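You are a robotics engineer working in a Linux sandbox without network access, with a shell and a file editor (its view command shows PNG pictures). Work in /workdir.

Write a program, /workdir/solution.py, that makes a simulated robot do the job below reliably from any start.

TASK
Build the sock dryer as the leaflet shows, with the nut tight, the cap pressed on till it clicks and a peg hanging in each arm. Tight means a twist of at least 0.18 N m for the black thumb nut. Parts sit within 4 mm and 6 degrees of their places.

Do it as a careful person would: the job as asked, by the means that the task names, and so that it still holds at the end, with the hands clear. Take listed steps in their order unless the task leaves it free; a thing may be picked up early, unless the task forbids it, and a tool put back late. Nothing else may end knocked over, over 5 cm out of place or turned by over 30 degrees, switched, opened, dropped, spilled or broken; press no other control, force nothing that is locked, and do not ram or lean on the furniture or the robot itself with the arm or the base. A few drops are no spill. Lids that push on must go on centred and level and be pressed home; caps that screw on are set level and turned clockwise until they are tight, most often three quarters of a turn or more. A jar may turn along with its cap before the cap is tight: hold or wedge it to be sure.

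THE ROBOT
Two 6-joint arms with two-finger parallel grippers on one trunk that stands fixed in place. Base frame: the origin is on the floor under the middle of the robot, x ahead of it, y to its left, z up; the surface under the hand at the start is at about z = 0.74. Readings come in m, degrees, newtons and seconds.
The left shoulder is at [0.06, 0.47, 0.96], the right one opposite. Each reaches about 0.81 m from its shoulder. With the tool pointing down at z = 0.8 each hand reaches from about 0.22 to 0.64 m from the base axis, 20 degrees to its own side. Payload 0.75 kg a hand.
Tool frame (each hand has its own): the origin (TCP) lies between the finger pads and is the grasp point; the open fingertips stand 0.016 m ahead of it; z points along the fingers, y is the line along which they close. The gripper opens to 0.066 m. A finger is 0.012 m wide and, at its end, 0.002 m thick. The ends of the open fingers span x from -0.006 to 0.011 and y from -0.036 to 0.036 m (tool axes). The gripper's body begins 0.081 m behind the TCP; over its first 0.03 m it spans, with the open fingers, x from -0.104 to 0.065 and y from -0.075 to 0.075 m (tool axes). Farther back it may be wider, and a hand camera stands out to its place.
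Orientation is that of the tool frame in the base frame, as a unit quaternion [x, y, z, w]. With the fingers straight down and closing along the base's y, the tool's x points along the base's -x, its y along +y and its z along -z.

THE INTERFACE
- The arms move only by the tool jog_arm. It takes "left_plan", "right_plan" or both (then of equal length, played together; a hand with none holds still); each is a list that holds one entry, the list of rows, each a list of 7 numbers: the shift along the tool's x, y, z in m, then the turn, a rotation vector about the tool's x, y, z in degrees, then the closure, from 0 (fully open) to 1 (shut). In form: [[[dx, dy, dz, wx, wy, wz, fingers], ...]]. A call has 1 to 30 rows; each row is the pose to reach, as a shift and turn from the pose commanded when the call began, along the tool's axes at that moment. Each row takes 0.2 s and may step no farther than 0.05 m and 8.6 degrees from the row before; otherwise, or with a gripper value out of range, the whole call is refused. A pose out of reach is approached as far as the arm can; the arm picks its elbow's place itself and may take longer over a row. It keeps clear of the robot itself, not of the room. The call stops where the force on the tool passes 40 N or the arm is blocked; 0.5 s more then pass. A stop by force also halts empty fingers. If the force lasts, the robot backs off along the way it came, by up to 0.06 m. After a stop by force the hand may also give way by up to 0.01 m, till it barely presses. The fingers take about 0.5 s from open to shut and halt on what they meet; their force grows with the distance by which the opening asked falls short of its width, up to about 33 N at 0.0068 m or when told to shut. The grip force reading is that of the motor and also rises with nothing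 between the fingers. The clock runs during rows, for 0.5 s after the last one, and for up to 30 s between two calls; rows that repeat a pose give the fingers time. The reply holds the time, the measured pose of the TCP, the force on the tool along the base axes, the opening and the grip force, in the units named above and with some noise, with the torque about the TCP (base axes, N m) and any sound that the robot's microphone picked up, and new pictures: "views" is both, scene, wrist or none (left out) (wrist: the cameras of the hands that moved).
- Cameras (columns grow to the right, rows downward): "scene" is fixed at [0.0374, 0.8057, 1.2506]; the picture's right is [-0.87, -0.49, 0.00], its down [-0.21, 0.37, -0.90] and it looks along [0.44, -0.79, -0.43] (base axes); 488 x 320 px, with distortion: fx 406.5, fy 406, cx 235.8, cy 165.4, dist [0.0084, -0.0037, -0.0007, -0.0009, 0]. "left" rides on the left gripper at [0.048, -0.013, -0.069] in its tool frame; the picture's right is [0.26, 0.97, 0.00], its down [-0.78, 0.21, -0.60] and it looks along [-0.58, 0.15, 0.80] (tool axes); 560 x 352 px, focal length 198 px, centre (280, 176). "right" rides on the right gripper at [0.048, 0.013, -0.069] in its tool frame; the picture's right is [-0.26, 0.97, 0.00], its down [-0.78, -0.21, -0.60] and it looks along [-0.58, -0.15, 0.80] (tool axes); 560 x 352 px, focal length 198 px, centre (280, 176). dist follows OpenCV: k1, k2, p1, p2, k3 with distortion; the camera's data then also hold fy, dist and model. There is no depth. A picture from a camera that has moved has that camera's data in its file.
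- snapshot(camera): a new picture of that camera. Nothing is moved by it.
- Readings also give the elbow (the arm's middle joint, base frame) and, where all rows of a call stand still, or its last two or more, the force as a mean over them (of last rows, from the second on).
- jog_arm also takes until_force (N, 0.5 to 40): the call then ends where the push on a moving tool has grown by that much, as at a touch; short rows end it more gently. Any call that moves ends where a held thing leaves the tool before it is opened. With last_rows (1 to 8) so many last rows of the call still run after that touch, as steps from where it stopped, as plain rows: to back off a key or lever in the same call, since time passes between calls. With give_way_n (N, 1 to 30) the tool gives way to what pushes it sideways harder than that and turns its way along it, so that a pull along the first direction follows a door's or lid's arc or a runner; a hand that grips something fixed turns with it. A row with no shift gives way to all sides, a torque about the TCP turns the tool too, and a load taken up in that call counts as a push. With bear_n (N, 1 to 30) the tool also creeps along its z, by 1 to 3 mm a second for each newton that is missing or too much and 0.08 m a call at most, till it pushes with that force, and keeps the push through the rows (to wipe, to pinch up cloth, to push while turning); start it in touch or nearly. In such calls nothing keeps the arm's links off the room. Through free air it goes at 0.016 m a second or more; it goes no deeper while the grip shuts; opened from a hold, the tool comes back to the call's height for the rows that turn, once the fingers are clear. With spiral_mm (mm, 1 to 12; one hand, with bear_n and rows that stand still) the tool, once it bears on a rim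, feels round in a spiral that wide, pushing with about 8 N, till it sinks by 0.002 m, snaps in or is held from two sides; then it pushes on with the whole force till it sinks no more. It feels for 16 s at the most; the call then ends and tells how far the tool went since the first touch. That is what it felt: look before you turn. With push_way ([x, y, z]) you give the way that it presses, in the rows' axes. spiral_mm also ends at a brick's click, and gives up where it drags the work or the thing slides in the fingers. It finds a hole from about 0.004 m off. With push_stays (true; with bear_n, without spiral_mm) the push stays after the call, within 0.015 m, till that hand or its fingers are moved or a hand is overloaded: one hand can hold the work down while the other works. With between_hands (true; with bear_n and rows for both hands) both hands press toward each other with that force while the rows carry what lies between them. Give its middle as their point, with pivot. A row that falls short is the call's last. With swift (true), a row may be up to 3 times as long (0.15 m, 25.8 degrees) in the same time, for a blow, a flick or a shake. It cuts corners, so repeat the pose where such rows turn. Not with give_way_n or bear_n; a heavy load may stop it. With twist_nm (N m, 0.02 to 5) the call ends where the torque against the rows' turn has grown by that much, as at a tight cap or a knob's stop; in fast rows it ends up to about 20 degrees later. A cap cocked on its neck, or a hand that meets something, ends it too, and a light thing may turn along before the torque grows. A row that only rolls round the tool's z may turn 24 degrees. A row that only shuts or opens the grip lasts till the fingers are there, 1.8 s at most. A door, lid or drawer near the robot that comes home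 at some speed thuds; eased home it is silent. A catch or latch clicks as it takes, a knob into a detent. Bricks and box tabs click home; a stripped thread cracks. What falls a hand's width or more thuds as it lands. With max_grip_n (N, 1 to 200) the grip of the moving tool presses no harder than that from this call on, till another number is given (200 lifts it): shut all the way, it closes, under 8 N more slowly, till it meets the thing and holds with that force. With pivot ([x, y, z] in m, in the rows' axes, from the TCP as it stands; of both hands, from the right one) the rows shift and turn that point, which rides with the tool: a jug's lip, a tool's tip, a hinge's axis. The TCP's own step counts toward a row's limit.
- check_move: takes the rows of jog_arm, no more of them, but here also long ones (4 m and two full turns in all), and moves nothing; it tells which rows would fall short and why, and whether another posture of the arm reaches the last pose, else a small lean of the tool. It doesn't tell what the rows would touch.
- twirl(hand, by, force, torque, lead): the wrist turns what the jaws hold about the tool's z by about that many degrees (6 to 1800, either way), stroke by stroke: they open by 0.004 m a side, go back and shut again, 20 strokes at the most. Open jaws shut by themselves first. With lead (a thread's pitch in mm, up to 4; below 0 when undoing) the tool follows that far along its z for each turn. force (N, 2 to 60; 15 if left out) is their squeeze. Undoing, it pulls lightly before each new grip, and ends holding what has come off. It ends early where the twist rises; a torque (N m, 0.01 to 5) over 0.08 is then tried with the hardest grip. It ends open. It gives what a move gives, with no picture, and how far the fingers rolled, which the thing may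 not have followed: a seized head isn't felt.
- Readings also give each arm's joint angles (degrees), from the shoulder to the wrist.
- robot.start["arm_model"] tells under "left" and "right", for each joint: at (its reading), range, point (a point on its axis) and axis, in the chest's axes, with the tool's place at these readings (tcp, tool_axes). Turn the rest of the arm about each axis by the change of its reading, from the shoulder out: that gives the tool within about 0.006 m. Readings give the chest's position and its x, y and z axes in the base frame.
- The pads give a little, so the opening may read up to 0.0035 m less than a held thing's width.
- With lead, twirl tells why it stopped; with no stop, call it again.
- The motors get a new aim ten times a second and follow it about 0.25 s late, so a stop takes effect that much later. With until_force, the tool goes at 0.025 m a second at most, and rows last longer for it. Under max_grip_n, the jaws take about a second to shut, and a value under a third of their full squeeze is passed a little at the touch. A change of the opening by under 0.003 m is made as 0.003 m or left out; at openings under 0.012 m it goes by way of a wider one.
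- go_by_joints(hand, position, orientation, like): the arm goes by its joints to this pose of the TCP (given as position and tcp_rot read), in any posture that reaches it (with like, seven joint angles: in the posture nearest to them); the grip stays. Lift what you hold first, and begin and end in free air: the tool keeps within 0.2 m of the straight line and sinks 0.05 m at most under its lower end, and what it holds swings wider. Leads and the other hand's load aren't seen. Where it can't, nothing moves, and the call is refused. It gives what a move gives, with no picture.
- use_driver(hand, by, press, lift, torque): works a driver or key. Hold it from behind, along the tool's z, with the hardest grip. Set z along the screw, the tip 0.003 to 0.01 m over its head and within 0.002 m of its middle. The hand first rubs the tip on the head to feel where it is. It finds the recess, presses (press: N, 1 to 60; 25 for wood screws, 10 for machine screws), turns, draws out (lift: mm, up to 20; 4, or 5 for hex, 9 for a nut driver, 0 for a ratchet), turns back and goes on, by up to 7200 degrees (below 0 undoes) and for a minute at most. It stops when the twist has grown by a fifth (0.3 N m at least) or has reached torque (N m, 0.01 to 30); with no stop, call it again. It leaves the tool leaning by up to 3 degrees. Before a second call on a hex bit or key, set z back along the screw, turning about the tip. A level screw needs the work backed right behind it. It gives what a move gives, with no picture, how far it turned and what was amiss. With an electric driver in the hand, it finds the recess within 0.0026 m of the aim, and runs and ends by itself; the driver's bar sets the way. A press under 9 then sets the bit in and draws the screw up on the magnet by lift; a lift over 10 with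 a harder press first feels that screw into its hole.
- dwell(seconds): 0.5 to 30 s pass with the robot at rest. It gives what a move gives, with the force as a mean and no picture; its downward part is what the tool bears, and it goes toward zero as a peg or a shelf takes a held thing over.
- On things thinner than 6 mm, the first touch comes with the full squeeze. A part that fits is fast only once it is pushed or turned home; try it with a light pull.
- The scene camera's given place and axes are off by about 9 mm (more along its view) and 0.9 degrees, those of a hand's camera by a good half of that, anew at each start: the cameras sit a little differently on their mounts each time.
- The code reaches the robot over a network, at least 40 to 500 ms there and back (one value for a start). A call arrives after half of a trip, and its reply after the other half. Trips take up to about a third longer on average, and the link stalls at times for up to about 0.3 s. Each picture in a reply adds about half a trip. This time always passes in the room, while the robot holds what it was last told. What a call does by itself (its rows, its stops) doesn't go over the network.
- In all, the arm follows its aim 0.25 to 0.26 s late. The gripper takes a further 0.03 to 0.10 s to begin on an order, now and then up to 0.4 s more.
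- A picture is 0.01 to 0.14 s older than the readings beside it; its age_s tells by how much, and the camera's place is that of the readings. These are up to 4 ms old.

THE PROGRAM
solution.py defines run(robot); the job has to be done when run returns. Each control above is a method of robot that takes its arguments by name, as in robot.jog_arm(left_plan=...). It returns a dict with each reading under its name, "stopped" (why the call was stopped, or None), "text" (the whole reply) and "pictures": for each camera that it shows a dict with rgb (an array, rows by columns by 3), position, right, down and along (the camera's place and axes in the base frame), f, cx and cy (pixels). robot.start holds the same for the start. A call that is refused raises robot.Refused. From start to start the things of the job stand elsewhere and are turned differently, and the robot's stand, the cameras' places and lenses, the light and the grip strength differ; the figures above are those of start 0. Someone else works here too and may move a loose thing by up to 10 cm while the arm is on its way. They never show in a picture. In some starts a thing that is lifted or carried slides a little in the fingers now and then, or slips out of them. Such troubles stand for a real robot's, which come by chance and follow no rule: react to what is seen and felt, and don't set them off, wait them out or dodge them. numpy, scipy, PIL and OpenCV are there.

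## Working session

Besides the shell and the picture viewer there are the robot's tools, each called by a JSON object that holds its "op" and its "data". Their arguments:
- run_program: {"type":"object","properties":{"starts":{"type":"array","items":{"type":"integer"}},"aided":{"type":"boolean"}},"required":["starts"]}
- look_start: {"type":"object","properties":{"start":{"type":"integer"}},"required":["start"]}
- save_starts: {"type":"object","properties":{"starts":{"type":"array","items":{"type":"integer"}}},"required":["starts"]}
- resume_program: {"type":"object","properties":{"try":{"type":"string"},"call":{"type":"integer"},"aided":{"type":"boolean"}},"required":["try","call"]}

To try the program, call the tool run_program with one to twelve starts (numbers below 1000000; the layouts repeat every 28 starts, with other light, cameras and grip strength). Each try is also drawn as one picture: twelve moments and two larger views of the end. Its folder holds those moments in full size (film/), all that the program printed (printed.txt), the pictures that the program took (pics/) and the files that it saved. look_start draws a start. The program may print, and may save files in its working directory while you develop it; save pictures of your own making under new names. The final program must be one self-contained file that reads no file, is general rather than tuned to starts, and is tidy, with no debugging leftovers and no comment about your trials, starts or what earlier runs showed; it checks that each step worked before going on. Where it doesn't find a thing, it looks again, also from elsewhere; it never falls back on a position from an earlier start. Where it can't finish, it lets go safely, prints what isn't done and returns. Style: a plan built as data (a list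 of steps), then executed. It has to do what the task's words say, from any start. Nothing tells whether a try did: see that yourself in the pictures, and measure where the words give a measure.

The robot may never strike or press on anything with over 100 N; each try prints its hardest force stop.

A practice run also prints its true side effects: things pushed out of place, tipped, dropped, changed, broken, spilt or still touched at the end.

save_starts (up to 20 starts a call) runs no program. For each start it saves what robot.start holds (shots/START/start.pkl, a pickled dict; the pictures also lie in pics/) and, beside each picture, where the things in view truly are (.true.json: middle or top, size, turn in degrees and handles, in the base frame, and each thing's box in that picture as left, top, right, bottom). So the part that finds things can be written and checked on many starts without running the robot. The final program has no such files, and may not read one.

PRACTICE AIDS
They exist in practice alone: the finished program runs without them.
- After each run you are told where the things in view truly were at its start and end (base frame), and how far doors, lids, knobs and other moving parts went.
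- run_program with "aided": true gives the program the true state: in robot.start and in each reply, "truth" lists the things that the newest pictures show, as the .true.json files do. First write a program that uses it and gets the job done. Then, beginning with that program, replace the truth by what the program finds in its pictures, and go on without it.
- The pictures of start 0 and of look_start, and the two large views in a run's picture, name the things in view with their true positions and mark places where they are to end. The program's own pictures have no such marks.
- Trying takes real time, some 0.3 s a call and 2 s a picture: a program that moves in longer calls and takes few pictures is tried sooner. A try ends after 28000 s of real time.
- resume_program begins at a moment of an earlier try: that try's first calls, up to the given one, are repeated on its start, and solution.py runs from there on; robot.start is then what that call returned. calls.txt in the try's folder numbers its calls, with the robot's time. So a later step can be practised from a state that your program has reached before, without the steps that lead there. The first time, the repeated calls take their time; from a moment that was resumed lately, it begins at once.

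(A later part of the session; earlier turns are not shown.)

View /workdir/v/a.png

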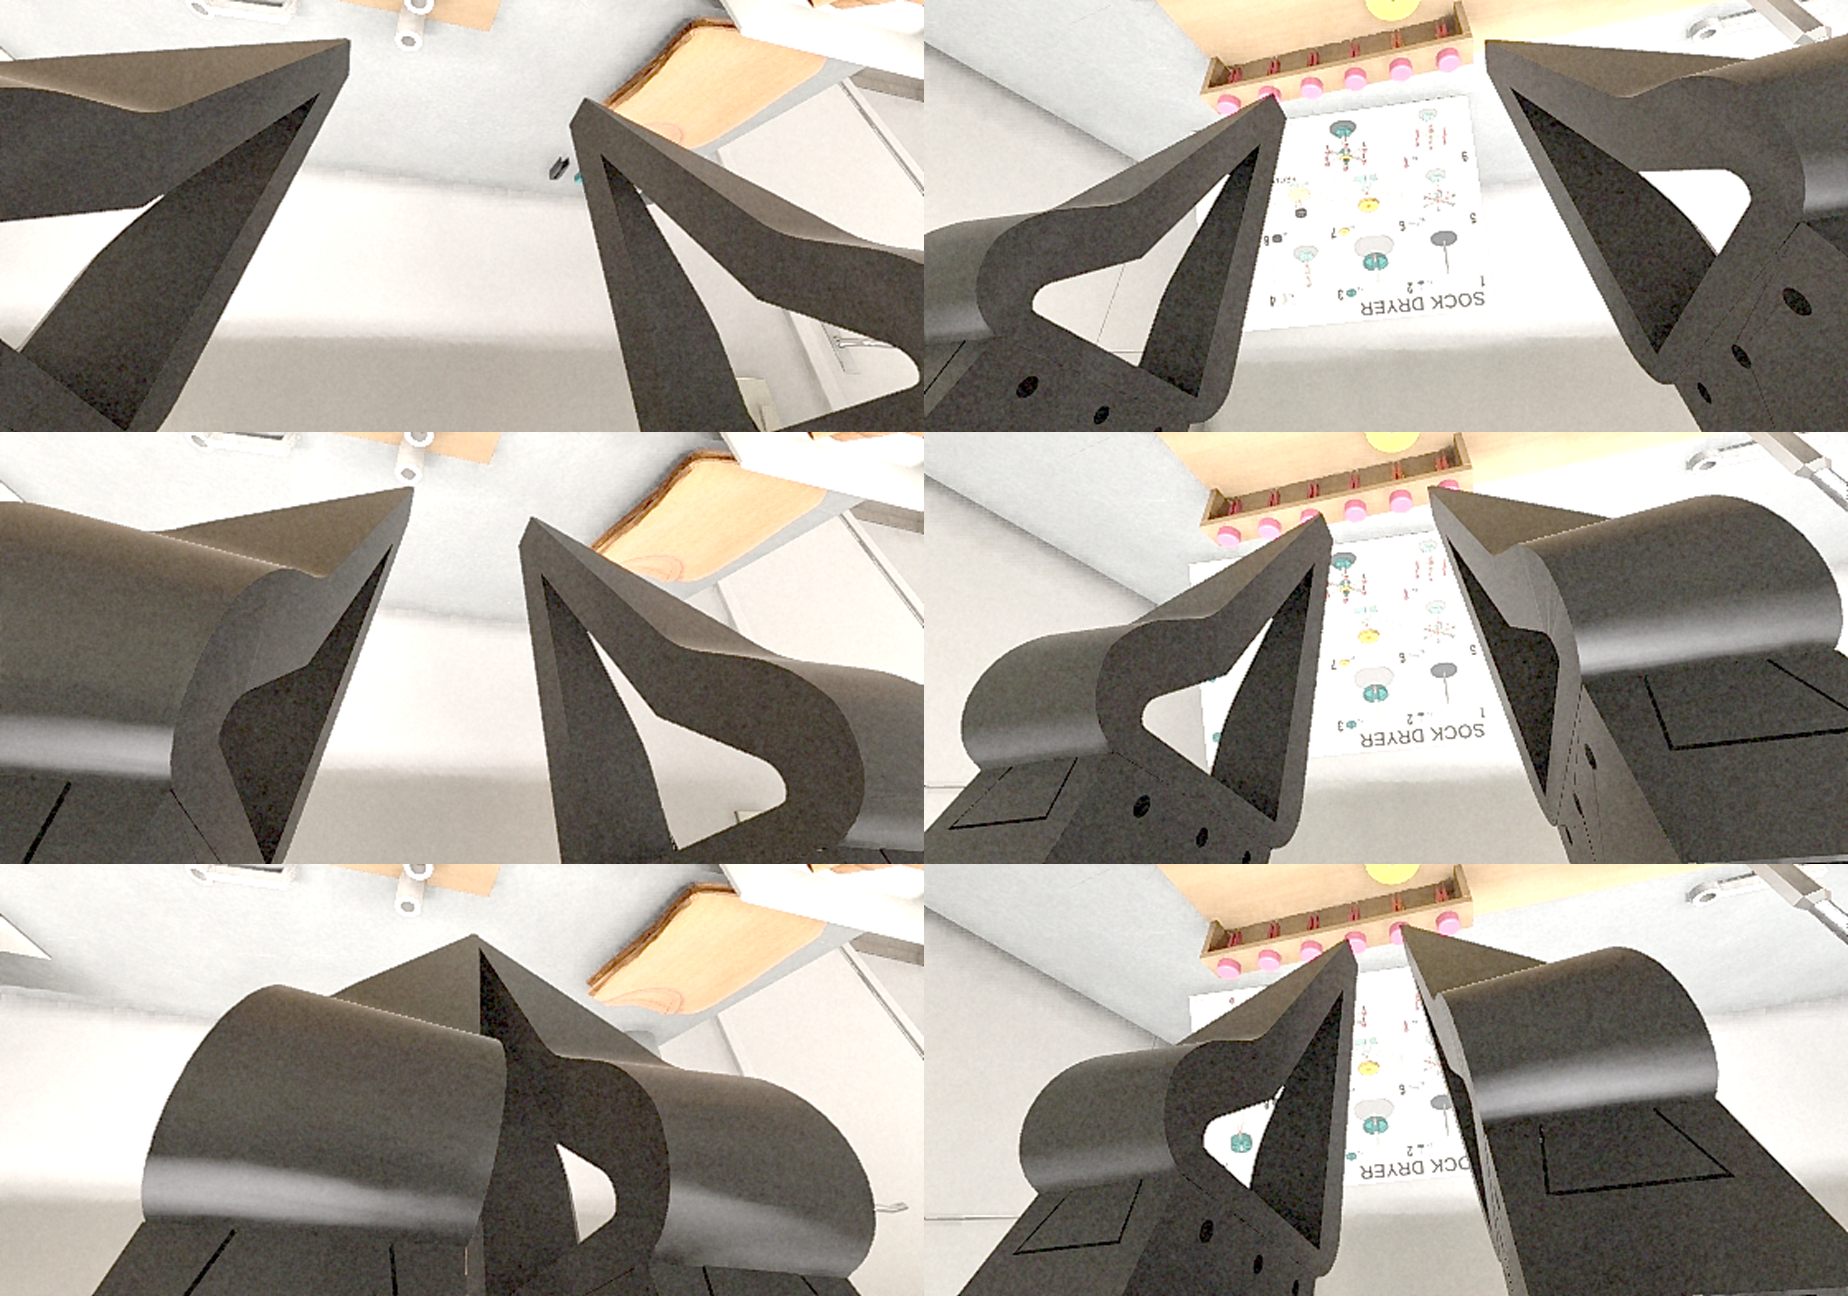

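View /workdir/v/b.png

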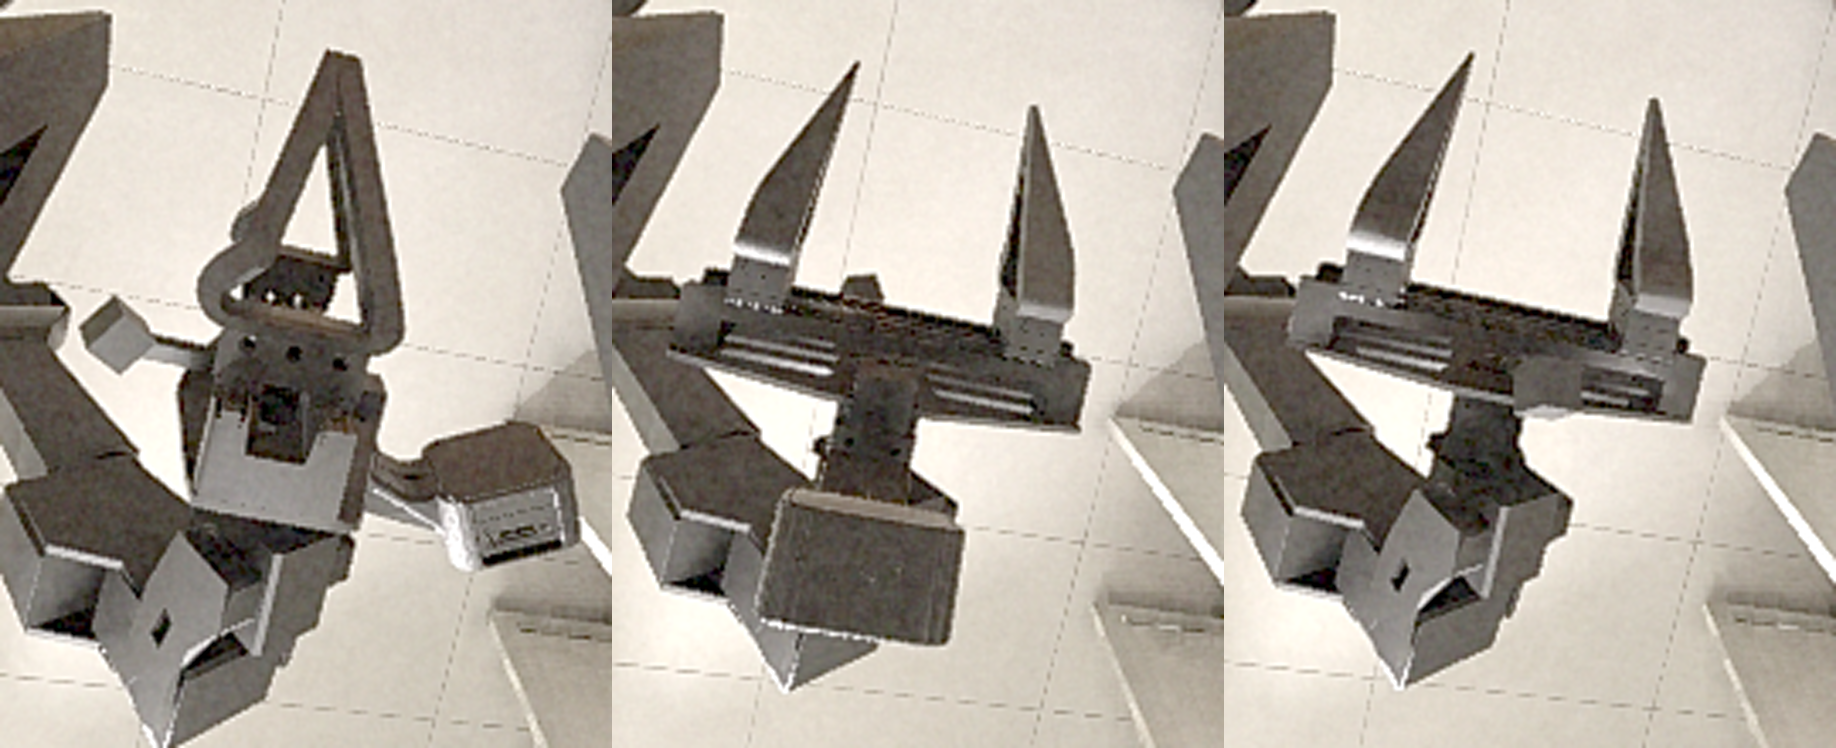

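```bash
cd /workdir; ls -la; ls runs; cat kin0.py; cat lib1.py; cat ex5.py
```

```text
total 37696
drwxr-xr-x  7 agent agent     4096 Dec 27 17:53 .
drwxr-xr-x 22 root  root      4096 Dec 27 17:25 ..
-rw-r--r--  1 agent agent 38482024 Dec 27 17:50 ba0.pkl
-rw-r--r--  1 agent agent      508 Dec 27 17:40 ex1.py
-rw-r--r--  1 agent agent     1744 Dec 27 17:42 ex2.py
-rw-r--r--  1 agent agent     1327 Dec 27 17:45 ex3.py
-rw-r--r--  1 agent agent     1922 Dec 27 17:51 ex4.py
-rw-r--r--  1 agent agent      612 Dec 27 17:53 ex5.py
-rw-r--r--  1 agent agent     6246 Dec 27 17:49 geo0.py
-rw-r--r--  1 agent agent     1583 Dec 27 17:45 kin0.py
-rw-r--r--  1 agent agent     1863 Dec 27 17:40 lib0.py
-rw-r--r--  1 agent agent     2443 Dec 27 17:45 lib1.py
-rw-r--r--  1 agent agent     3647 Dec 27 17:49 model0.py
-rw-r--r--  1 agent agent      909 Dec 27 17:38 mont.py
drwxr-xr-x  2 agent agent     4096 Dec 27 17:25 pics
drwxr-xr-x  8 agent agent     4096 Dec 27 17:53 runs
drwxr-xr-x 32 agent agent     4096 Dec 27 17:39 shots
-rw-r--r--  1 agent agent     4638 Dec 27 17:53 solution.py
drwxr-xr-x  3 agent agent     4096 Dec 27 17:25 start0
-rw-r--r--  1 agent agent     1622 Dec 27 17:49 t1.py
-rw-r--r--  1 agent agent      887 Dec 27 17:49 t2.py
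-rw-r--r--  1 agent agent     3079 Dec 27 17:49 t3.py
-rw-r--r--  1 agent agent     1935 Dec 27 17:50 t4.py
-rw-r--r--  1 agent agent     1544 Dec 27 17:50 t5.py
-rw-r--r--  1 agent agent     1843 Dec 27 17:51 t6.py
-rw-r--r--  1 agent agent      866 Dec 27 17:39 tab.py
drwxr-xr-x  2 agent agent     4096 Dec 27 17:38 v
002_start1
004_start0
005_start0
006_start0
007_start0
008_start0
import numpy as np
from scipy.spatial.transform import Rotation as Rot
np.set_printoptions(precision=4,suppress=True,linewidth=200)
def rx(a): c,s=np.cos(a),np.sin(a); return np.array([[1,0,0],[0,c,-s],[0,s,c]])
def ry(a): c,s=np.cos(a),np.sin(a); return np.array([[c,0,s],[0,1,0],[-s,0,c]])
def rz(a): c,s=np.cos(a),np.sin(a); return np.array([[c,-s,0],[s,c,0],[0,0,1]])
SH={'left':np.array([.06,.47,.96]),'right':np.array([.06,-.47,.96])}
SG={'left':np.array([-1,1,1,-1,1,-1]),'right':np.ones(6)}
UP=np.array([0.05955,0,0.3]); FORE=0.3; HAND=0.1998
T0=np.array([[0,0,1.],[0,1,0],[-1,0,0]])
def q_of(r,side):
    q=np.radians(np.array(r[side+'_joint angles'])[[0,1,3,4,5,6]])*SG[side]; return q
def fk(q,side):
    R=rz(q[0])@ry(q[1]); p=SH[side]+R@UP
    R=R@ry(q[2]-np.pi/2); p=p+R[:,0]*FORE
    R=R@rx(q[3])@ry(q[4])@rx(q[5]); p=p+R[:,0]*HAND
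    return p,R@T0
def ik(p,R,side,near=None):
    w=p-R[:,2]*HAND-SH[side]
    q0=np.arctan2(w[1],w[0]); r=np.hypot(w[0],w[1]); d=np.hypot(r,w[2]); L=np.linalg.norm(UP)
    c=(L*L+d*d-FORE**2)/(2*L*d)
    if abs(c)>1: return None
    lean=np.arctan2(r,w[2])-np.arccos(c)
    q1=lean-np.arctan2(UP[0],UP[2])
    pitch=np.arctan2(-(w[2]-L*np.cos(lean)),r-L*np.sin(lean))
    q2=pitch+np.pi/2-q1
    M=(rz(q0)@ry(pitch)).T@R@T0.T
    q4=np.arccos(np.clip(M[0,0],-1,1)); q3=np.arctan2(M[1,0],-M[2,0]); q5=np.arctan2(M[0,1],M[0,2])
    q=np.array([q0,q1,q2,q3,q4,q5])
    if near is not None:
        b=q+np.array([0,0,0,np.pi,-2*q4,np.pi]); b=(b+np.pi)%(2*np.pi)-np.pi
        if np.abs(b-near).sum()<np.abs(q-near).sum(): q=b
    return q
import pickle
DOWN=np.diag([-1.,1,-1])
def Rz(d): return rz(np.radians(d))
def Ry(d): return ry(np.radians(d))
def Rx(d): return rx(np.radians(d))
LOG=[]
class Hand:
    def __init__(s,robot,side):
        s.robot=robot; s.side=side; s.take(robot.start); s.cq=s.q.copy(); s.g=0.
    def take(s,r):
        s.r=r; s.p=np.array(r[s.side+'_position']); s.R=Rot.from_quat(r[s.side+'_tcp_rot']).as_matrix(); s.q=q_of(r,s.side)
    def play(s,qs,views=None,**kw):
        for i in range(0,len(qs),30):
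            p0,R0=fk(s.cq,s.side); rows=[]
            for q in qs[i:i+30]:
                p,R=fk(q,s.side); rows.append([float(x) for x in [*(R0.T@(p-p0)),*Rot.from_matrix(R0.T@R).as_rotvec(degrees=True),s.g]])
            a=dict(kw)
            if views and i+30>=len(qs): a['views']=views
            r=s.robot.jog_arm(**{s.side+'_plan':[rows]},**a)
            s.cq=qs[i:i+30][-1].copy(); s.take(r); LOG.append(dict(r,side=s.side,cq=s.cq.copy(),path=np.array(qs[i:i+30])))
            odd=[k for k in r if not k.startswith(('left_','right_','chest','time','text','stopped','pictures','truth')) and 'joints allow' not in k]
            print(s.side,'t',r['time_s'],'p',s.p,'qerr',np.degrees(s.q-s.cq).round(2),'F',r[s.side+'_contact_force'],'w',r[s.side+'_width'],r['stopped'],{k:r[k] for k in odd})
        return r
    def goq(s,q,hold=0,step=0.04,dstep=7,**kw):
        n=1
        while True:
            qs=[s.cq+(q-s.cq)*k/n for k in range(n+1)]; P=[fk(x,s.side) for x in qs]
            if all(np.linalg.norm(a[0]-b[0])<step and Rot.from_matrix(a[1].T@b[1]).magnitude()<np.radians(dstep) for a,b in zip(P,P[1:])) and np.abs(qs[1]-qs[0]).max()<np.radians(10): break
            n+=1
        return s.play(qs[1:]+[q]*hold,**kw)
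    def go(s,p,R,g=None,**kw):
        if g is not None: s.g=g
        q=ik(np.array(p,float),R,s.side)
        if q is None or q[4]<np.radians(14) or abs(q[3])>np.radians(120) or abs(q[5])>np.radians(173): print('skip',p,None if q is None else np.degrees(q).round()); return
        return s.goq(q,**kw)
def save(name='log.pkl'):
    pickle.dump(LOG,open(name,'wb'))
def look(h,P,yaw,pitch,dist,off=18,zmin=0.80):
    R=Rz(yaw)@Ry(-pitch)@DOWN
    cam=np.array([0.048,0.013 if h.side=='right' else -0.013,-0.069])
    d=np.array([-np.sin(np.radians(off)),-cam[1]*3,np.cos(np.radians(off))]); d/=np.linalg.norm(d)
    p=np.array(P)-R@(cam+d*dist)
    if p[2]<zmin: p[2]=zmin
    h.go(p,R,views='wrist',hold=2)
def run(robot):
    Rr=Hand(robot,'right'); L=Hand(robot,'left')
    LOG.append(robot.start)
    Rr.go([0.38,-0.22,1.02],DOWN)
    R=Rz(42)@Ry(-25)@DOWN; m=np.array([0.485,-0.08,0.925])
    Rr.go(m-R[:,2]*0.03+[-.03,-.03,0.02],R,views='wrist',hold=2); Rr.go(m,R,views='wrist',hold=2)
    Rr.g=1; Rr.goq(Rr.cq,hold=5,views='wrist')
    for dz in (0.01,0.02,0.03): Rr.go(m+[0,0,dz],R,hold=3,views='both')
    Rr.go(m,R,hold=2)
    for d in (0.01,0.02,0.03): Rr.go(m+[-d,0,0],R,hold=3,views='both')
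    Rr.go(m,R,hold=2)
    Rr.g=0; Rr.goq(Rr.cq,hold=4); Rr.go(m+[-.05,-.05,0.05],R,views='wrist',hold=2)
    save()
```

```bash
cd /workdir; cat geo0.py; cat model0.py; cat t3.py; cat mont.py; cat tab.py
```

```text
import numpy as np, cv2, pickle
from kin0 import *
def pose(p=(0,0,0),R=None):
    T=np.eye(4); T[:3,3]=p
    if R is not None: T[:3,:3]=R
    return T
def exp6(x): return pose(x[:3],Rot.from_rotvec(x[3:6]).as_matrix())
def ap(T,P): return P@T[:3,:3].T+T[:3,3]
def ngon(r,n,c=(0,0),a0=0.):
    a=a0+np.arange(n)*2*np.pi/n; return np.c_[c[0]+r*np.cos(a),c[1]+r*np.sin(a)]
def rect(x0,x1,y0,y1): return np.array([[x0,y0],[x1,y0],[x1,y1],[x0,y1]],float)
class Shape:
    def __init__(s): s.E=[]; s.solids=[]
    def line(s,a,b,n1,n2,k,smooth=0):
        a=np.array(a,float);b=np.array(b,float); t=(b-a)/np.linalg.norm(b-a)
        for u in (np.arange(k)+.5)/k: s.E.append([*(a+(b-a)*u),*t,*n1,*n2,smooth])
    def outline(s,poly,z,up,k,hole=False):
        n=len(poly); rnd=n>12
        for i in range(n):
            a,b=poly[i],poly[(i+1)%n]; d=(b-a)/np.linalg.norm(b-a); o=(d[1],-d[0],0)
            if rnd:
                d=poly[(i+1)%n]-poly[i-1]; d=d/np.linalg.norm(d); o=(d[1],-d[0],0)
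                s.E.append([*a,z,*d,0,0,0,up,*((0,0,up) if hole else o),0])
            else: s.line((*a,z),(*b,z),(0,0,up),(0,0,up) if hole else o,k[i%len(k)] if np.ndim(k) else k)
    def prism(s,poly,z0,z1,k=3,kz=3,top=True,bottom=True,side=True,solid=True):
        n=len(poly); d=np.roll(poly,-1,0)-poly; o=np.c_[d[:,1],-d[:,0],np.zeros(n)]; o/=np.linalg.norm(o,axis=1)[:,None]
        if top: s.outline(poly,z1,1,k)
        if bottom: s.outline(poly,z0,-1,k)
        if side:
            for i in range(n): s.line((*poly[i],z0),(*poly[i],z1),o[i-1],o[i],kz,int(n>=12))
        if solid:
            j=slice(None,None,max(1,n//12)); A=np.vstack([o[j],[[0,0,1],[0,0,-1]]]); b=np.r_[(o[j,:2]*poly[j]).sum(1)*1.0,z1,-z0]
            if n>12: b[:-2]-=np.linalg.norm(poly[0]-poly.mean(0))*0.035
            s.solids.append((A,b))
        return s
    def done(s): s.E=np.array(s.E); return s
def visible(E,C,solids):
    v=C-E[:,:3]; f1=(v*E[:,6:9]).sum(1)>0; f2=(v*E[:,9:12]).sum(1)>0
    ok=np.where(E[:,12]>0,f1!=f2,f1|f2); i=np.flatnonzero(ok)
    P=E[i,:3]; V=v[i]; hid=np.zeros(len(i),bool)
    for A,b in solids:
        num=(b-0.0004)-P@A.T; den=V@A.T; den[np.abs(den)<1e-9]=1e-9; t=num/den
        hid|=np.maximum(np.where(den<0,t,-9).max(1),0)<np.minimum(np.where(den>0,t,9).min(1),1)
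    ok[i[hid]]=False
    return ok
def placed(sh,T):
    E=sh.E.copy(); R=T[:3,:3]; E[:,:3]=ap(T,E[:,:3])
    for j in (3,6,9): E[:,j:j+3]=E[:,j:j+3]@R.T
    return E,[(A@R.T,b+A@R.T@T[:3,3]) for A,b in sh.solids]
class View:
    def __init__(s,r,side):
        c=r['pictures'][side]; s.side=side; s.rgb=c['rgb']; s.f=c['f']; s.c=np.array([c['cx'],c['cy']])
        M=np.c_[c['right'],c['down'],c['along']]; s.T0=pose(c['position'],Rot.from_matrix(M).as_matrix()); s.T=s.T0.copy()
        s.q=q_of(r,side); s.w=r[side+'_width']
        s.img=cv2.GaussianBlur(np.sqrt(s.rgb.astype(np.float32)+10)*16,(0,0),0.6)
    def proj(s,P,T=None):
        T=s.T if T is None else T
        X=(P-T[:3,3])@T[:3,:3]; return X[:,:2]/np.maximum(X[:,2:],1e-3)*s.f+s.c,X[:,2]
    def ray(s,uv): return np.c_[(np.atleast_2d(uv)-s.c)/s.f,np.ones(len(np.atleast_2d(uv)))]@s.T[:3,:3].T
    def ground(s,uv,z):
        d=s.ray(uv); return s.T[:3,3]+d*((z-s.T[2,3])/d[:,2])[:,None]
    def find(s,E,sig,mask=None):
        uv,z=s.proj(E[:,:3]); t=s.proj(E[:,:3]+E[:,3:6]*1e-4)[0]-uv; t/=np.linalg.norm(t,axis=1)[:,None]+1e-12; n=np.c_[-t[:,1],t[:,0]]
        h,w=s.rgb.shape[:2]; ok=(z>0.02)&(uv[:,0]>2)&(uv[:,0]<w-3)&(uv[:,1]>2)&(uv[:,1]<h-3)
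        if mask is not None: ok[ok]=~mask[uv[ok,1].astype(int),uv[ok,0].astype(int)]
        i=np.flatnonzero(ok)
        if not len(i): return i,uv[i],n[i],np.zeros(0)
        uv,n,t=uv[i],n[i],t[i]; K=int(sig*2.5*2)+3; d=np.arange(-K,K+1)*0.5
        I=0
        for a in (-1,0,1):
            m=(uv[:,None]+d[None,:,None]*n[:,None]+a*t[:,None]).astype(np.float32)
            I=I+cv2.remap(s.img,m[...,0],m[...,1],cv2.INTER_CUBIC,borderMode=cv2.BORDER_REPLICATE)/3
        G=np.linalg.norm(I[:,2:]-I[:,:-2],axis=2); d=d[1:-1]
        pk=(G[:,1:-1]>=G[:,2:])&(G[:,1:-1]>G[:,:-2]); S=pk*np.minimum(G[:,1:-1],40)*np.exp(-d[1:-1]**2/2/sig**2)
        j=S.argmax(1)+1; a=np.arange(len(j)); g0,g1,g2=G[a,j-1],G[a,j],G[a,j+1]
        off=d[j]+0.25*(g0-g2)/np.minimum(g0-2*g1+g2,-1e-6)
        wt=np.clip((g1-5)/15,0,1)*(S.max(1)>0)
        k=wt>0
        return i[k],(uv+off[:,None]*n)[k],n[k],wt[k]
def draw(v,E,solids,sc=3,col=(0,255,0),im=None):
    if im is None: im=cv2.resize(v.rgb[...,::-1],None,fx=sc,fy=sc,interpolation=cv2.INTER_CUBIC)
    ok=visible(E,v.T[:3,3],solids); uv,z=v.proj(E[ok,:3])
    for p in uv[z>0.02]:
        if np.abs(p).max()<2000: cv2.circle(im,tuple(np.round((p+.5)*sc-.5).astype(int)),1,col,-1)
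    return im
def load(run):
    L=pickle.load(open(f'runs/{run}/log.pkl','rb')); V=[]
    for r in L:
        for s in ('left','right'):
            if s in r.get('pictures',{}): V.append(View(r,s))
    return V
def chamfer(v,mask):
    gx=cv2.Sobel(v.img,cv2.CV_32F,1,0)/8; gy=cv2.Sobel(v.img,cv2.CV_32F,0,1)/8
    k=(gx*gx+gy*gy).argmax(2)[...,None]; gx=np.take_along_axis(gx,k,2)[...,0]; gy=np.take_along_axis(gy,k,2)[...,0]
    e=(cv2.Canny((gx*8).astype(np.int16),(gy*8).astype(np.int16),25,50,L2gradient=True)>0)&~mask
    a=np.arctan2(gy,gx)%np.pi/np.pi*8
    return np.array([cv2.distanceTransform((~(e&(np.abs((a-b+4)%8-4)<1))).astype(np.uint8),cv2.DIST_L2,3) for b in range(8)])
def coarse(v,E,mask,span=5,step=0.8,tr=4):
    D=np.minimum(chamfer(v,mask),tr); D[:,mask]=tr*0.6; D=np.pad(D,((0,0),(1,1),(1,1)),constant_values=tr*0.6)
    uv,z=v.proj(E[:,:3]); t=v.proj(E[:,:3]+E[:,3:6]*1e-4)[0]-uv
    k=(z>0.03)&(np.abs(uv-v.c)<v.c+20).all(1); uv,t=uv[k],t[k]
    _,j=np.unique((uv//5).astype(int),axis=0,return_index=True); uv,t=uv[j],t[j]
    b=np.round(np.arctan2(t[:,0],-t[:,1])%np.pi/np.pi*8).astype(int)%8
    X=np.c_[(uv-v.c)/v.f,np.ones(len(uv))]; a=np.arange(-span,span+.01,step); W=np.array(np.meshgrid(a,a,a)).reshape(3,-1).T
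    Rs=Rot.from_rotvec(W,degrees=True).as_matrix(); Y=np.einsum('nj,mjk->mnk',X,Rs); U=Y[...,:2]/Y[...,2:]*v.f+v.c+1.5
    s=D[b,np.clip(U[...,1].astype(int),0,D.shape[1]-1),np.clip(U[...,0].astype(int),0,D.shape[2]-1)].mean(1)
    i=s.argmin(); return Rs[i],s[i],W[i]
from geo0 import *
G0=dict(bx0=.293,bx1=.617,by0=-.522,by1=.352,
 r1=.502,r2=.546,rw=.008,ry0=.075,ry1=.345,rz=.770,
 kx=.561,kw=.032,ky0=-.513,ky1=-.232,kz=.809,kt=.006,kl=.006,
 mx=.465,my=-.078,br=.068,bz=.759,hex=.0068,hz=.905,sz=.955,sr=.003,myaw=0.,
 hr=.029,hh=.024,hb=.0072,so=.0195,sa=.005,sb=.005,
 sl=.013,slh=.042,slb=.0075,
 dr=.045,dri=.042,dh=.018,df=.003,dboss=.013,dbore=.0075,
 aw=.004,ah=.014,ar=.013,ab=.0075,at=.009,
 cr=.024,ch=.008,cb=.0035,nr=.015,nh=.012,nb=.004,pr=.0115,ph=.010,kr=.007,kh=.016)
def shapes(g):
    g=type('g',(),g); S={}
    s=Shape(); s.prism(rect(g.bx0,g.bx1,g.by0,g.by1),.740,.749,k=[25,70],kz=1,bottom=False,side=False)
    for x in (g.r1,g.r2): s.prism(rect(x-g.rw/2,x+g.rw/2,g.ry0,g.ry1),.749,g.rz,k=[2,25],kz=3,bottom=False)
    s.prism(rect(g.kx-g.kw/2,g.kx+g.kw/2,g.ky0,g.ky1),g.kz-g.kt,g.kz,k=[4,25],kz=1)
    for y in (g.ky0,g.ky1-g.kl): s.prism(rect(g.kx-g.kw/2,g.kx+g.kw/2,y,y+g.kl),.749,g.kz-g.kt,kz=6,top=False,bottom=False)
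    S['board']=s.done()
    s=Shape(); s.prism(ngon(g.br,64,(g.mx,g.my)),.749,g.bz,kz=1,bottom=False)
    s.prism(ngon(g.hex,6,(g.mx,g.my),g.myaw),g.bz,g.hz,k=1,kz=20,bottom=False)
    s.prism(ngon(g.sr,16,(g.mx,g.my)),g.hz+.005,g.sz,kz=10,bottom=False); S['base']=s.done()
    s=Shape(); s.prism(ngon(g.hr,48),-g.hh/2,g.hh/2,bottom=False); s.outline(ngon(g.hb,6,a0=np.pi/6),g.hh/2,1,3,True)
    for i in range(6): s.outline(rect(g.so-g.sa,g.so+g.sa,-g.sb,g.sb)@rz(i*np.pi/3)[:2,:2].T,g.hh/2,1,3,True)
    S['hub']=s.done()
    s=Shape(); s.prism(ngon(g.sl,32),-g.slh/2,g.slh/2,kz=8,bottom=False); s.outline(ngon(g.slb,24),g.slh/2,1,1,True); S['sleeve']=s.done()
    s=Shape(); s.prism(ngon(g.dr,64),-.021,-.021+g.dh,solid=False,bottom=False); s.outline(ngon(g.dri,64),-.021+g.dh,1,1,True); s.outline(ngon(g.dri,64),-.021+g.df,1,1,True)
    s.prism(ngon(g.dboss,32),-.021+g.df,.021,kz=8,bottom=False); s.outline(ngon(g.dbore,24),.021,1,1,True)
    s.prism(ngon(g.dr,24),-.021,-.021+g.df,top=False,bottom=False,side=False)
    for i in range(16): s.prism(rect(.0425,.045,-.009,.009)@rz(i*np.pi/8)[:2,:2].T,-.021,-.021+g.dh,top=False,bottom=False,side=False)
    S['dish']=s.done()
    s=Shape(); s.prism(rect(-.055,.055-2*g.ar+.001,-g.aw,g.aw),.016-g.ah,.016,k=[16,0,16,2],side=False)
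    s.prism(rect(-.055,-.055+g.at,-g.aw,g.aw),-.016,.016-g.ah,k=2,kz=5,top=False)
    s.prism(ngon(g.ar,32,(.055-g.ar,0)),.016-g.ah,.016); s.outline(ngon(g.ab,24,(.055-g.ar,0)),.016,1,1,True); S['arm']=s.done()
    s=Shape(); s.prism(ngon(g.cr,48),0,g.ch,kz=1,bottom=False); s.outline(ngon(g.cb,16),g.ch,1,1,True); S['disc']=s.done()
    s=Shape(); s.prism(ngon(g.nr,36),0,g.nh,kz=2);  S['nut']=s.done()
    s=Shape(); s.prism(ngon(g.kr,24),0,g.kh,kz=5,top=False);  S['cap']=s.done()
    s=Shape(); s.prism(ngon(g.pr,24),.03-g.ph,.029,kz=3);  S['peg']=s.done()
    return S
def P(x,y,z,yaw=0,pitch=0): return pose((x,y,z),rz(np.radians(yaw))@ry(np.radians(pitch)))
B0=[('board',np.eye(4)),('base',np.eye(4)),('hub',P(.339,-.248,.761,121)),('dish',P(.388,.349,.770)),('sleeve',P(.296,.277,.770)),('sleeve',P(.618,.274,.770)),
 *[('arm',P(.534,y,.768)) for y in (.095,.187,.279)],('arm',P(.399,.180,.757,-171,10)),('arm',P(.651,.099,.748,-77,10)),
 *[('peg',P(.561,-.255-.047*k,.789)) for k in range(6)],('disc',P(.5205,-.299,.749)),('nut',P(.4174,-.3166,.749)),('cap',P(.497,-.216,.749))]
def scene(g,B):
    S=shapes(g); E=[];sol=[];own=[]
    for i,(n,T) in enumerate(B):
        e,s=placed(S[n],T); E.append(e); sol+=s; own+=[i]*len(e)
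    return np.vstack(E),sol,np.array(own)
def finger_mask(v):
    m=(cv2.GaussianBlur(v.rgb,(0,0),1).max(2)<50).astype(np.uint8)
    return m
from model0 import *
import scipy.sparse as sp, scipy.sparse.linalg as spl, sys
V=load('006_start0')+[v for v in load('005_start0') if v.side=='left' or v.T[0,3]>0.26][2:]
M={s:cv2.dilate((np.percentile([v.rgb.max(2) for v in V if v.side==s],85,axis=0)<75).astype(np.uint8),np.ones((9,9)))>0 for s in SH}
X={'right':np.array([0.0027,0.0013,-0.0092,-0.0461,0.0229,-0.0211]),'left':np.array([0.002,0.003,0.0,0,0.02,0.02])}
g=dict(G0,mx=.48,my=-.078,hz=.935,sz=.975,pr=.0105,bx0=.29,bx1=.62,by1=.36,r1=.497,cr=.026)
B=list(B0); E,sol,own=scene(g,B)
for v in V:
    v.T=v.T0@exp6(X[v.side]); ok=visible(E,v.T[:3,3],sol)
    R,s,W=coarse(v,E[ok],M[v.side],5,0.7,5); v.T=v.T@pose(R=R)
keys=list(g); free=[i for i,(n,T) in enumerate(B) if i>1]
def jac_cam(v,Pw,n):
    Xc=(Pw-v.T[:3,3])@v.T[:3,:3]; z=Xc[:,2:]; a=np.c_[n*v.f/z,-(n*Xc[:,:2]).sum(1)*v.f/z[:,0]**2]
    return np.c_[-a,np.cross(a,Xc)],a@v.T[:3,:3].T
g00=dict(g); B00=list(B)
for it,(sig,geo) in enumerate([(5,0),(4,0),(3,0),(4,1),(4,1),(3,1),(3,1),(3,1),(2,1),(2,1),(1.5,1),(1.5,1),(1,1),(1,1)]):
    E,sol,own=scene(g,B); dG=np.array([(scene(dict(g,**{k:g[k]+1e-5}),B)[0][:,:3]-E[:,:3])/1e-5 for k in keys]) if geo else None
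    ng=len(keys); nb=6*len(B); N=ng+nb+6*len(V); H=np.zeros((N,N)); bb=np.zeros(N); st=[]
    for iv,v in enumerate(V):
        i0=np.flatnonzero(visible(E,v.T[:3,3],sol)); i,u,n,w=v.find(E[i0],sig,M[v.side]); i=i0[i]
        uv,z=v.proj(E[i,:3]); r=((u-uv)*n).sum(1); w=w/(1+(r/(sig*0.5))**2)/0.5**2*np.minimum(1,0.2/z)
        Jc,a=jac_cam(v,E[i,:3],n); J=np.zeros((len(i),ng+nb+6))
        if geo:
            J[:,:ng]=np.einsum('knj,nj->nk',dG[:,i],a)
            for b in free:
                k=own[i]==b; J[k,ng+6*b:ng+6*b+6]=np.c_[a[k],np.cross(E[i[k],:3]-B[b][1][:3,3],a[k])]
        J[:,-6:]=Jc; ix=np.r_[np.arange(ng+nb),ng+nb+6*iv+np.arange(6)]
        H[np.ix_(ix,ix)]+=J.T@(J*w[:,None]); bb[ix]+=J.T@(w*r); st.append((np.abs(r)<0.8).sum()/max(1,len(r)))
    pr=np.r_[[1/(.3 if k=='myaw' else .003)**2 for k in keys],np.zeros(nb),np.tile([1/.005**2]*3+[1/.03**2]*3,len(V))]
    for b,(n,T) in enumerate(B):
        s=np.array([.01,.01,1e-6,1e-6,1e-6,1e-6]) if n in('disc','nut','cap') else np.array([.0001]*3+([.01]*3 if n=='arm' and abs(T[2,2])<.999 else [1e-5,1e-5,.01 if n=='hub' else 1e-5]))
        if n=='peg': s[:2]=.0003
        pr[ng+6*b:ng+6*b+6]=1/s**2; bb[ng+6*b:ng+6*b+3]-=(T[:3,3]-B00[b][1][:3,3])/s[:3]**2
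    x=np.linalg.solve(H+np.diag(pr),bb)
    for j,k in enumerate(keys): g[k]+=x[j]
    B=[(n,pose(T[:3,3]+x[ng+6*b:][:3],Rot.from_rotvec(x[ng+6*b+3:][:3]).as_matrix()@T[:3,:3])) for b,(n,T) in enumerate(B)]
    for iv,v in enumerate(V): v.T=v.T@exp6(x[ng+nb+6*iv:][:6])
    print(it,np.round(np.mean(st),3),flush=True)
print({k:round(v,4) for k,v in g.items()}); print(np.round(st,2))
for n,T in B: print(n,T[:3,3])
for v,s in zip(V,st): v.score=s; del v.img
pickle.dump((g,B,V),open('ba0.pkl','wb'))
E,sol,own=scene(g,B)
ims=[draw(V[i],E,sol,1.6) for i in (2,15,13,7,33,40,-3,-6)]
cv2.imwrite('v/a.png',np.vstack([np.hstack(ims[i:i+2]) for i in range(0,8,2)]))
import sys, cv2, numpy as np
def mont(files,out,cols=3,scale=1.0,crop=None,label=True):
    ims=[]
    for f in files:
        im=cv2.imread(f)
        if crop: im=im[crop[1]:crop[3],crop[0]:crop[2]]
        im=cv2.resize(im,None,fx=scale,fy=scale,interpolation=cv2.INTER_CUBIC)
        if label: cv2.putText(im,'/'.join(f.split('/')[-3:]).replace('pics/',''),(3,14),0,0.45,(0,255,255),1)
        ims.append(im)
    h=max(i.shape[0] for i in ims); w=max(i.shape[1] for i in ims)
    rows=(len(ims)+cols-1)//cols
    M=np.zeros((rows*h,cols*w,3),np.uint8)
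    for k,i in enumerate(ims):
        M[k//cols*h:k//cols*h+i.shape[0],k%cols*w:k%cols*w+i.shape[1]]=i
    cv2.imwrite(out,M)
if __name__=='__main__':
    out=sys.argv[1]; cols=int(sys.argv[2]); sc=float(sys.argv[3])
    fs=sys.argv[4:]
    crop=None
    if ',' in fs[0]: crop=[int(x) for x in fs[0].split(',')]; fs=fs[1:]
    mont(fs,out,cols,sc,crop)
import json,pickle,sys,numpy as np
for s in range(30):
    T={}
    for c in ['scene','left','right']:
        for t in json.load(open(f'shots/{s}/pics/000_{c}.true.json'))['things']:
            T[(t['name'],tuple(t['centre']))]=t
    d=pickle.load(open(f'shots/{s}/start.pkl','rb'))
    print('==',s,'cam',d['pictures']['scene']['position'],'f',d['pictures']['scene']['f'],d['pictures']['left']['f'],d['pictures']['left']['rgb'].shape,'chest',d['chest position'],np.round(d['arm_model']['left']['point'][1],3))
    by={}
    for (n,c),t in T.items(): by.setdefault(n,[]).append(t)
    for n,l in by.items():
        if n=='hanging peg': print('  peg',len(l),l[0]['centre'],l[-1]['centre'],l[0]['yaw']); continue
        print('  ',n.split()[-1],' '.join(f"({t['centre'][0]:.3f},{t['centre'][1]:.3f},{t['centre'][2]:.3f} y{t['yaw']:.0f} t{t['tilt']})" for t in l))
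```

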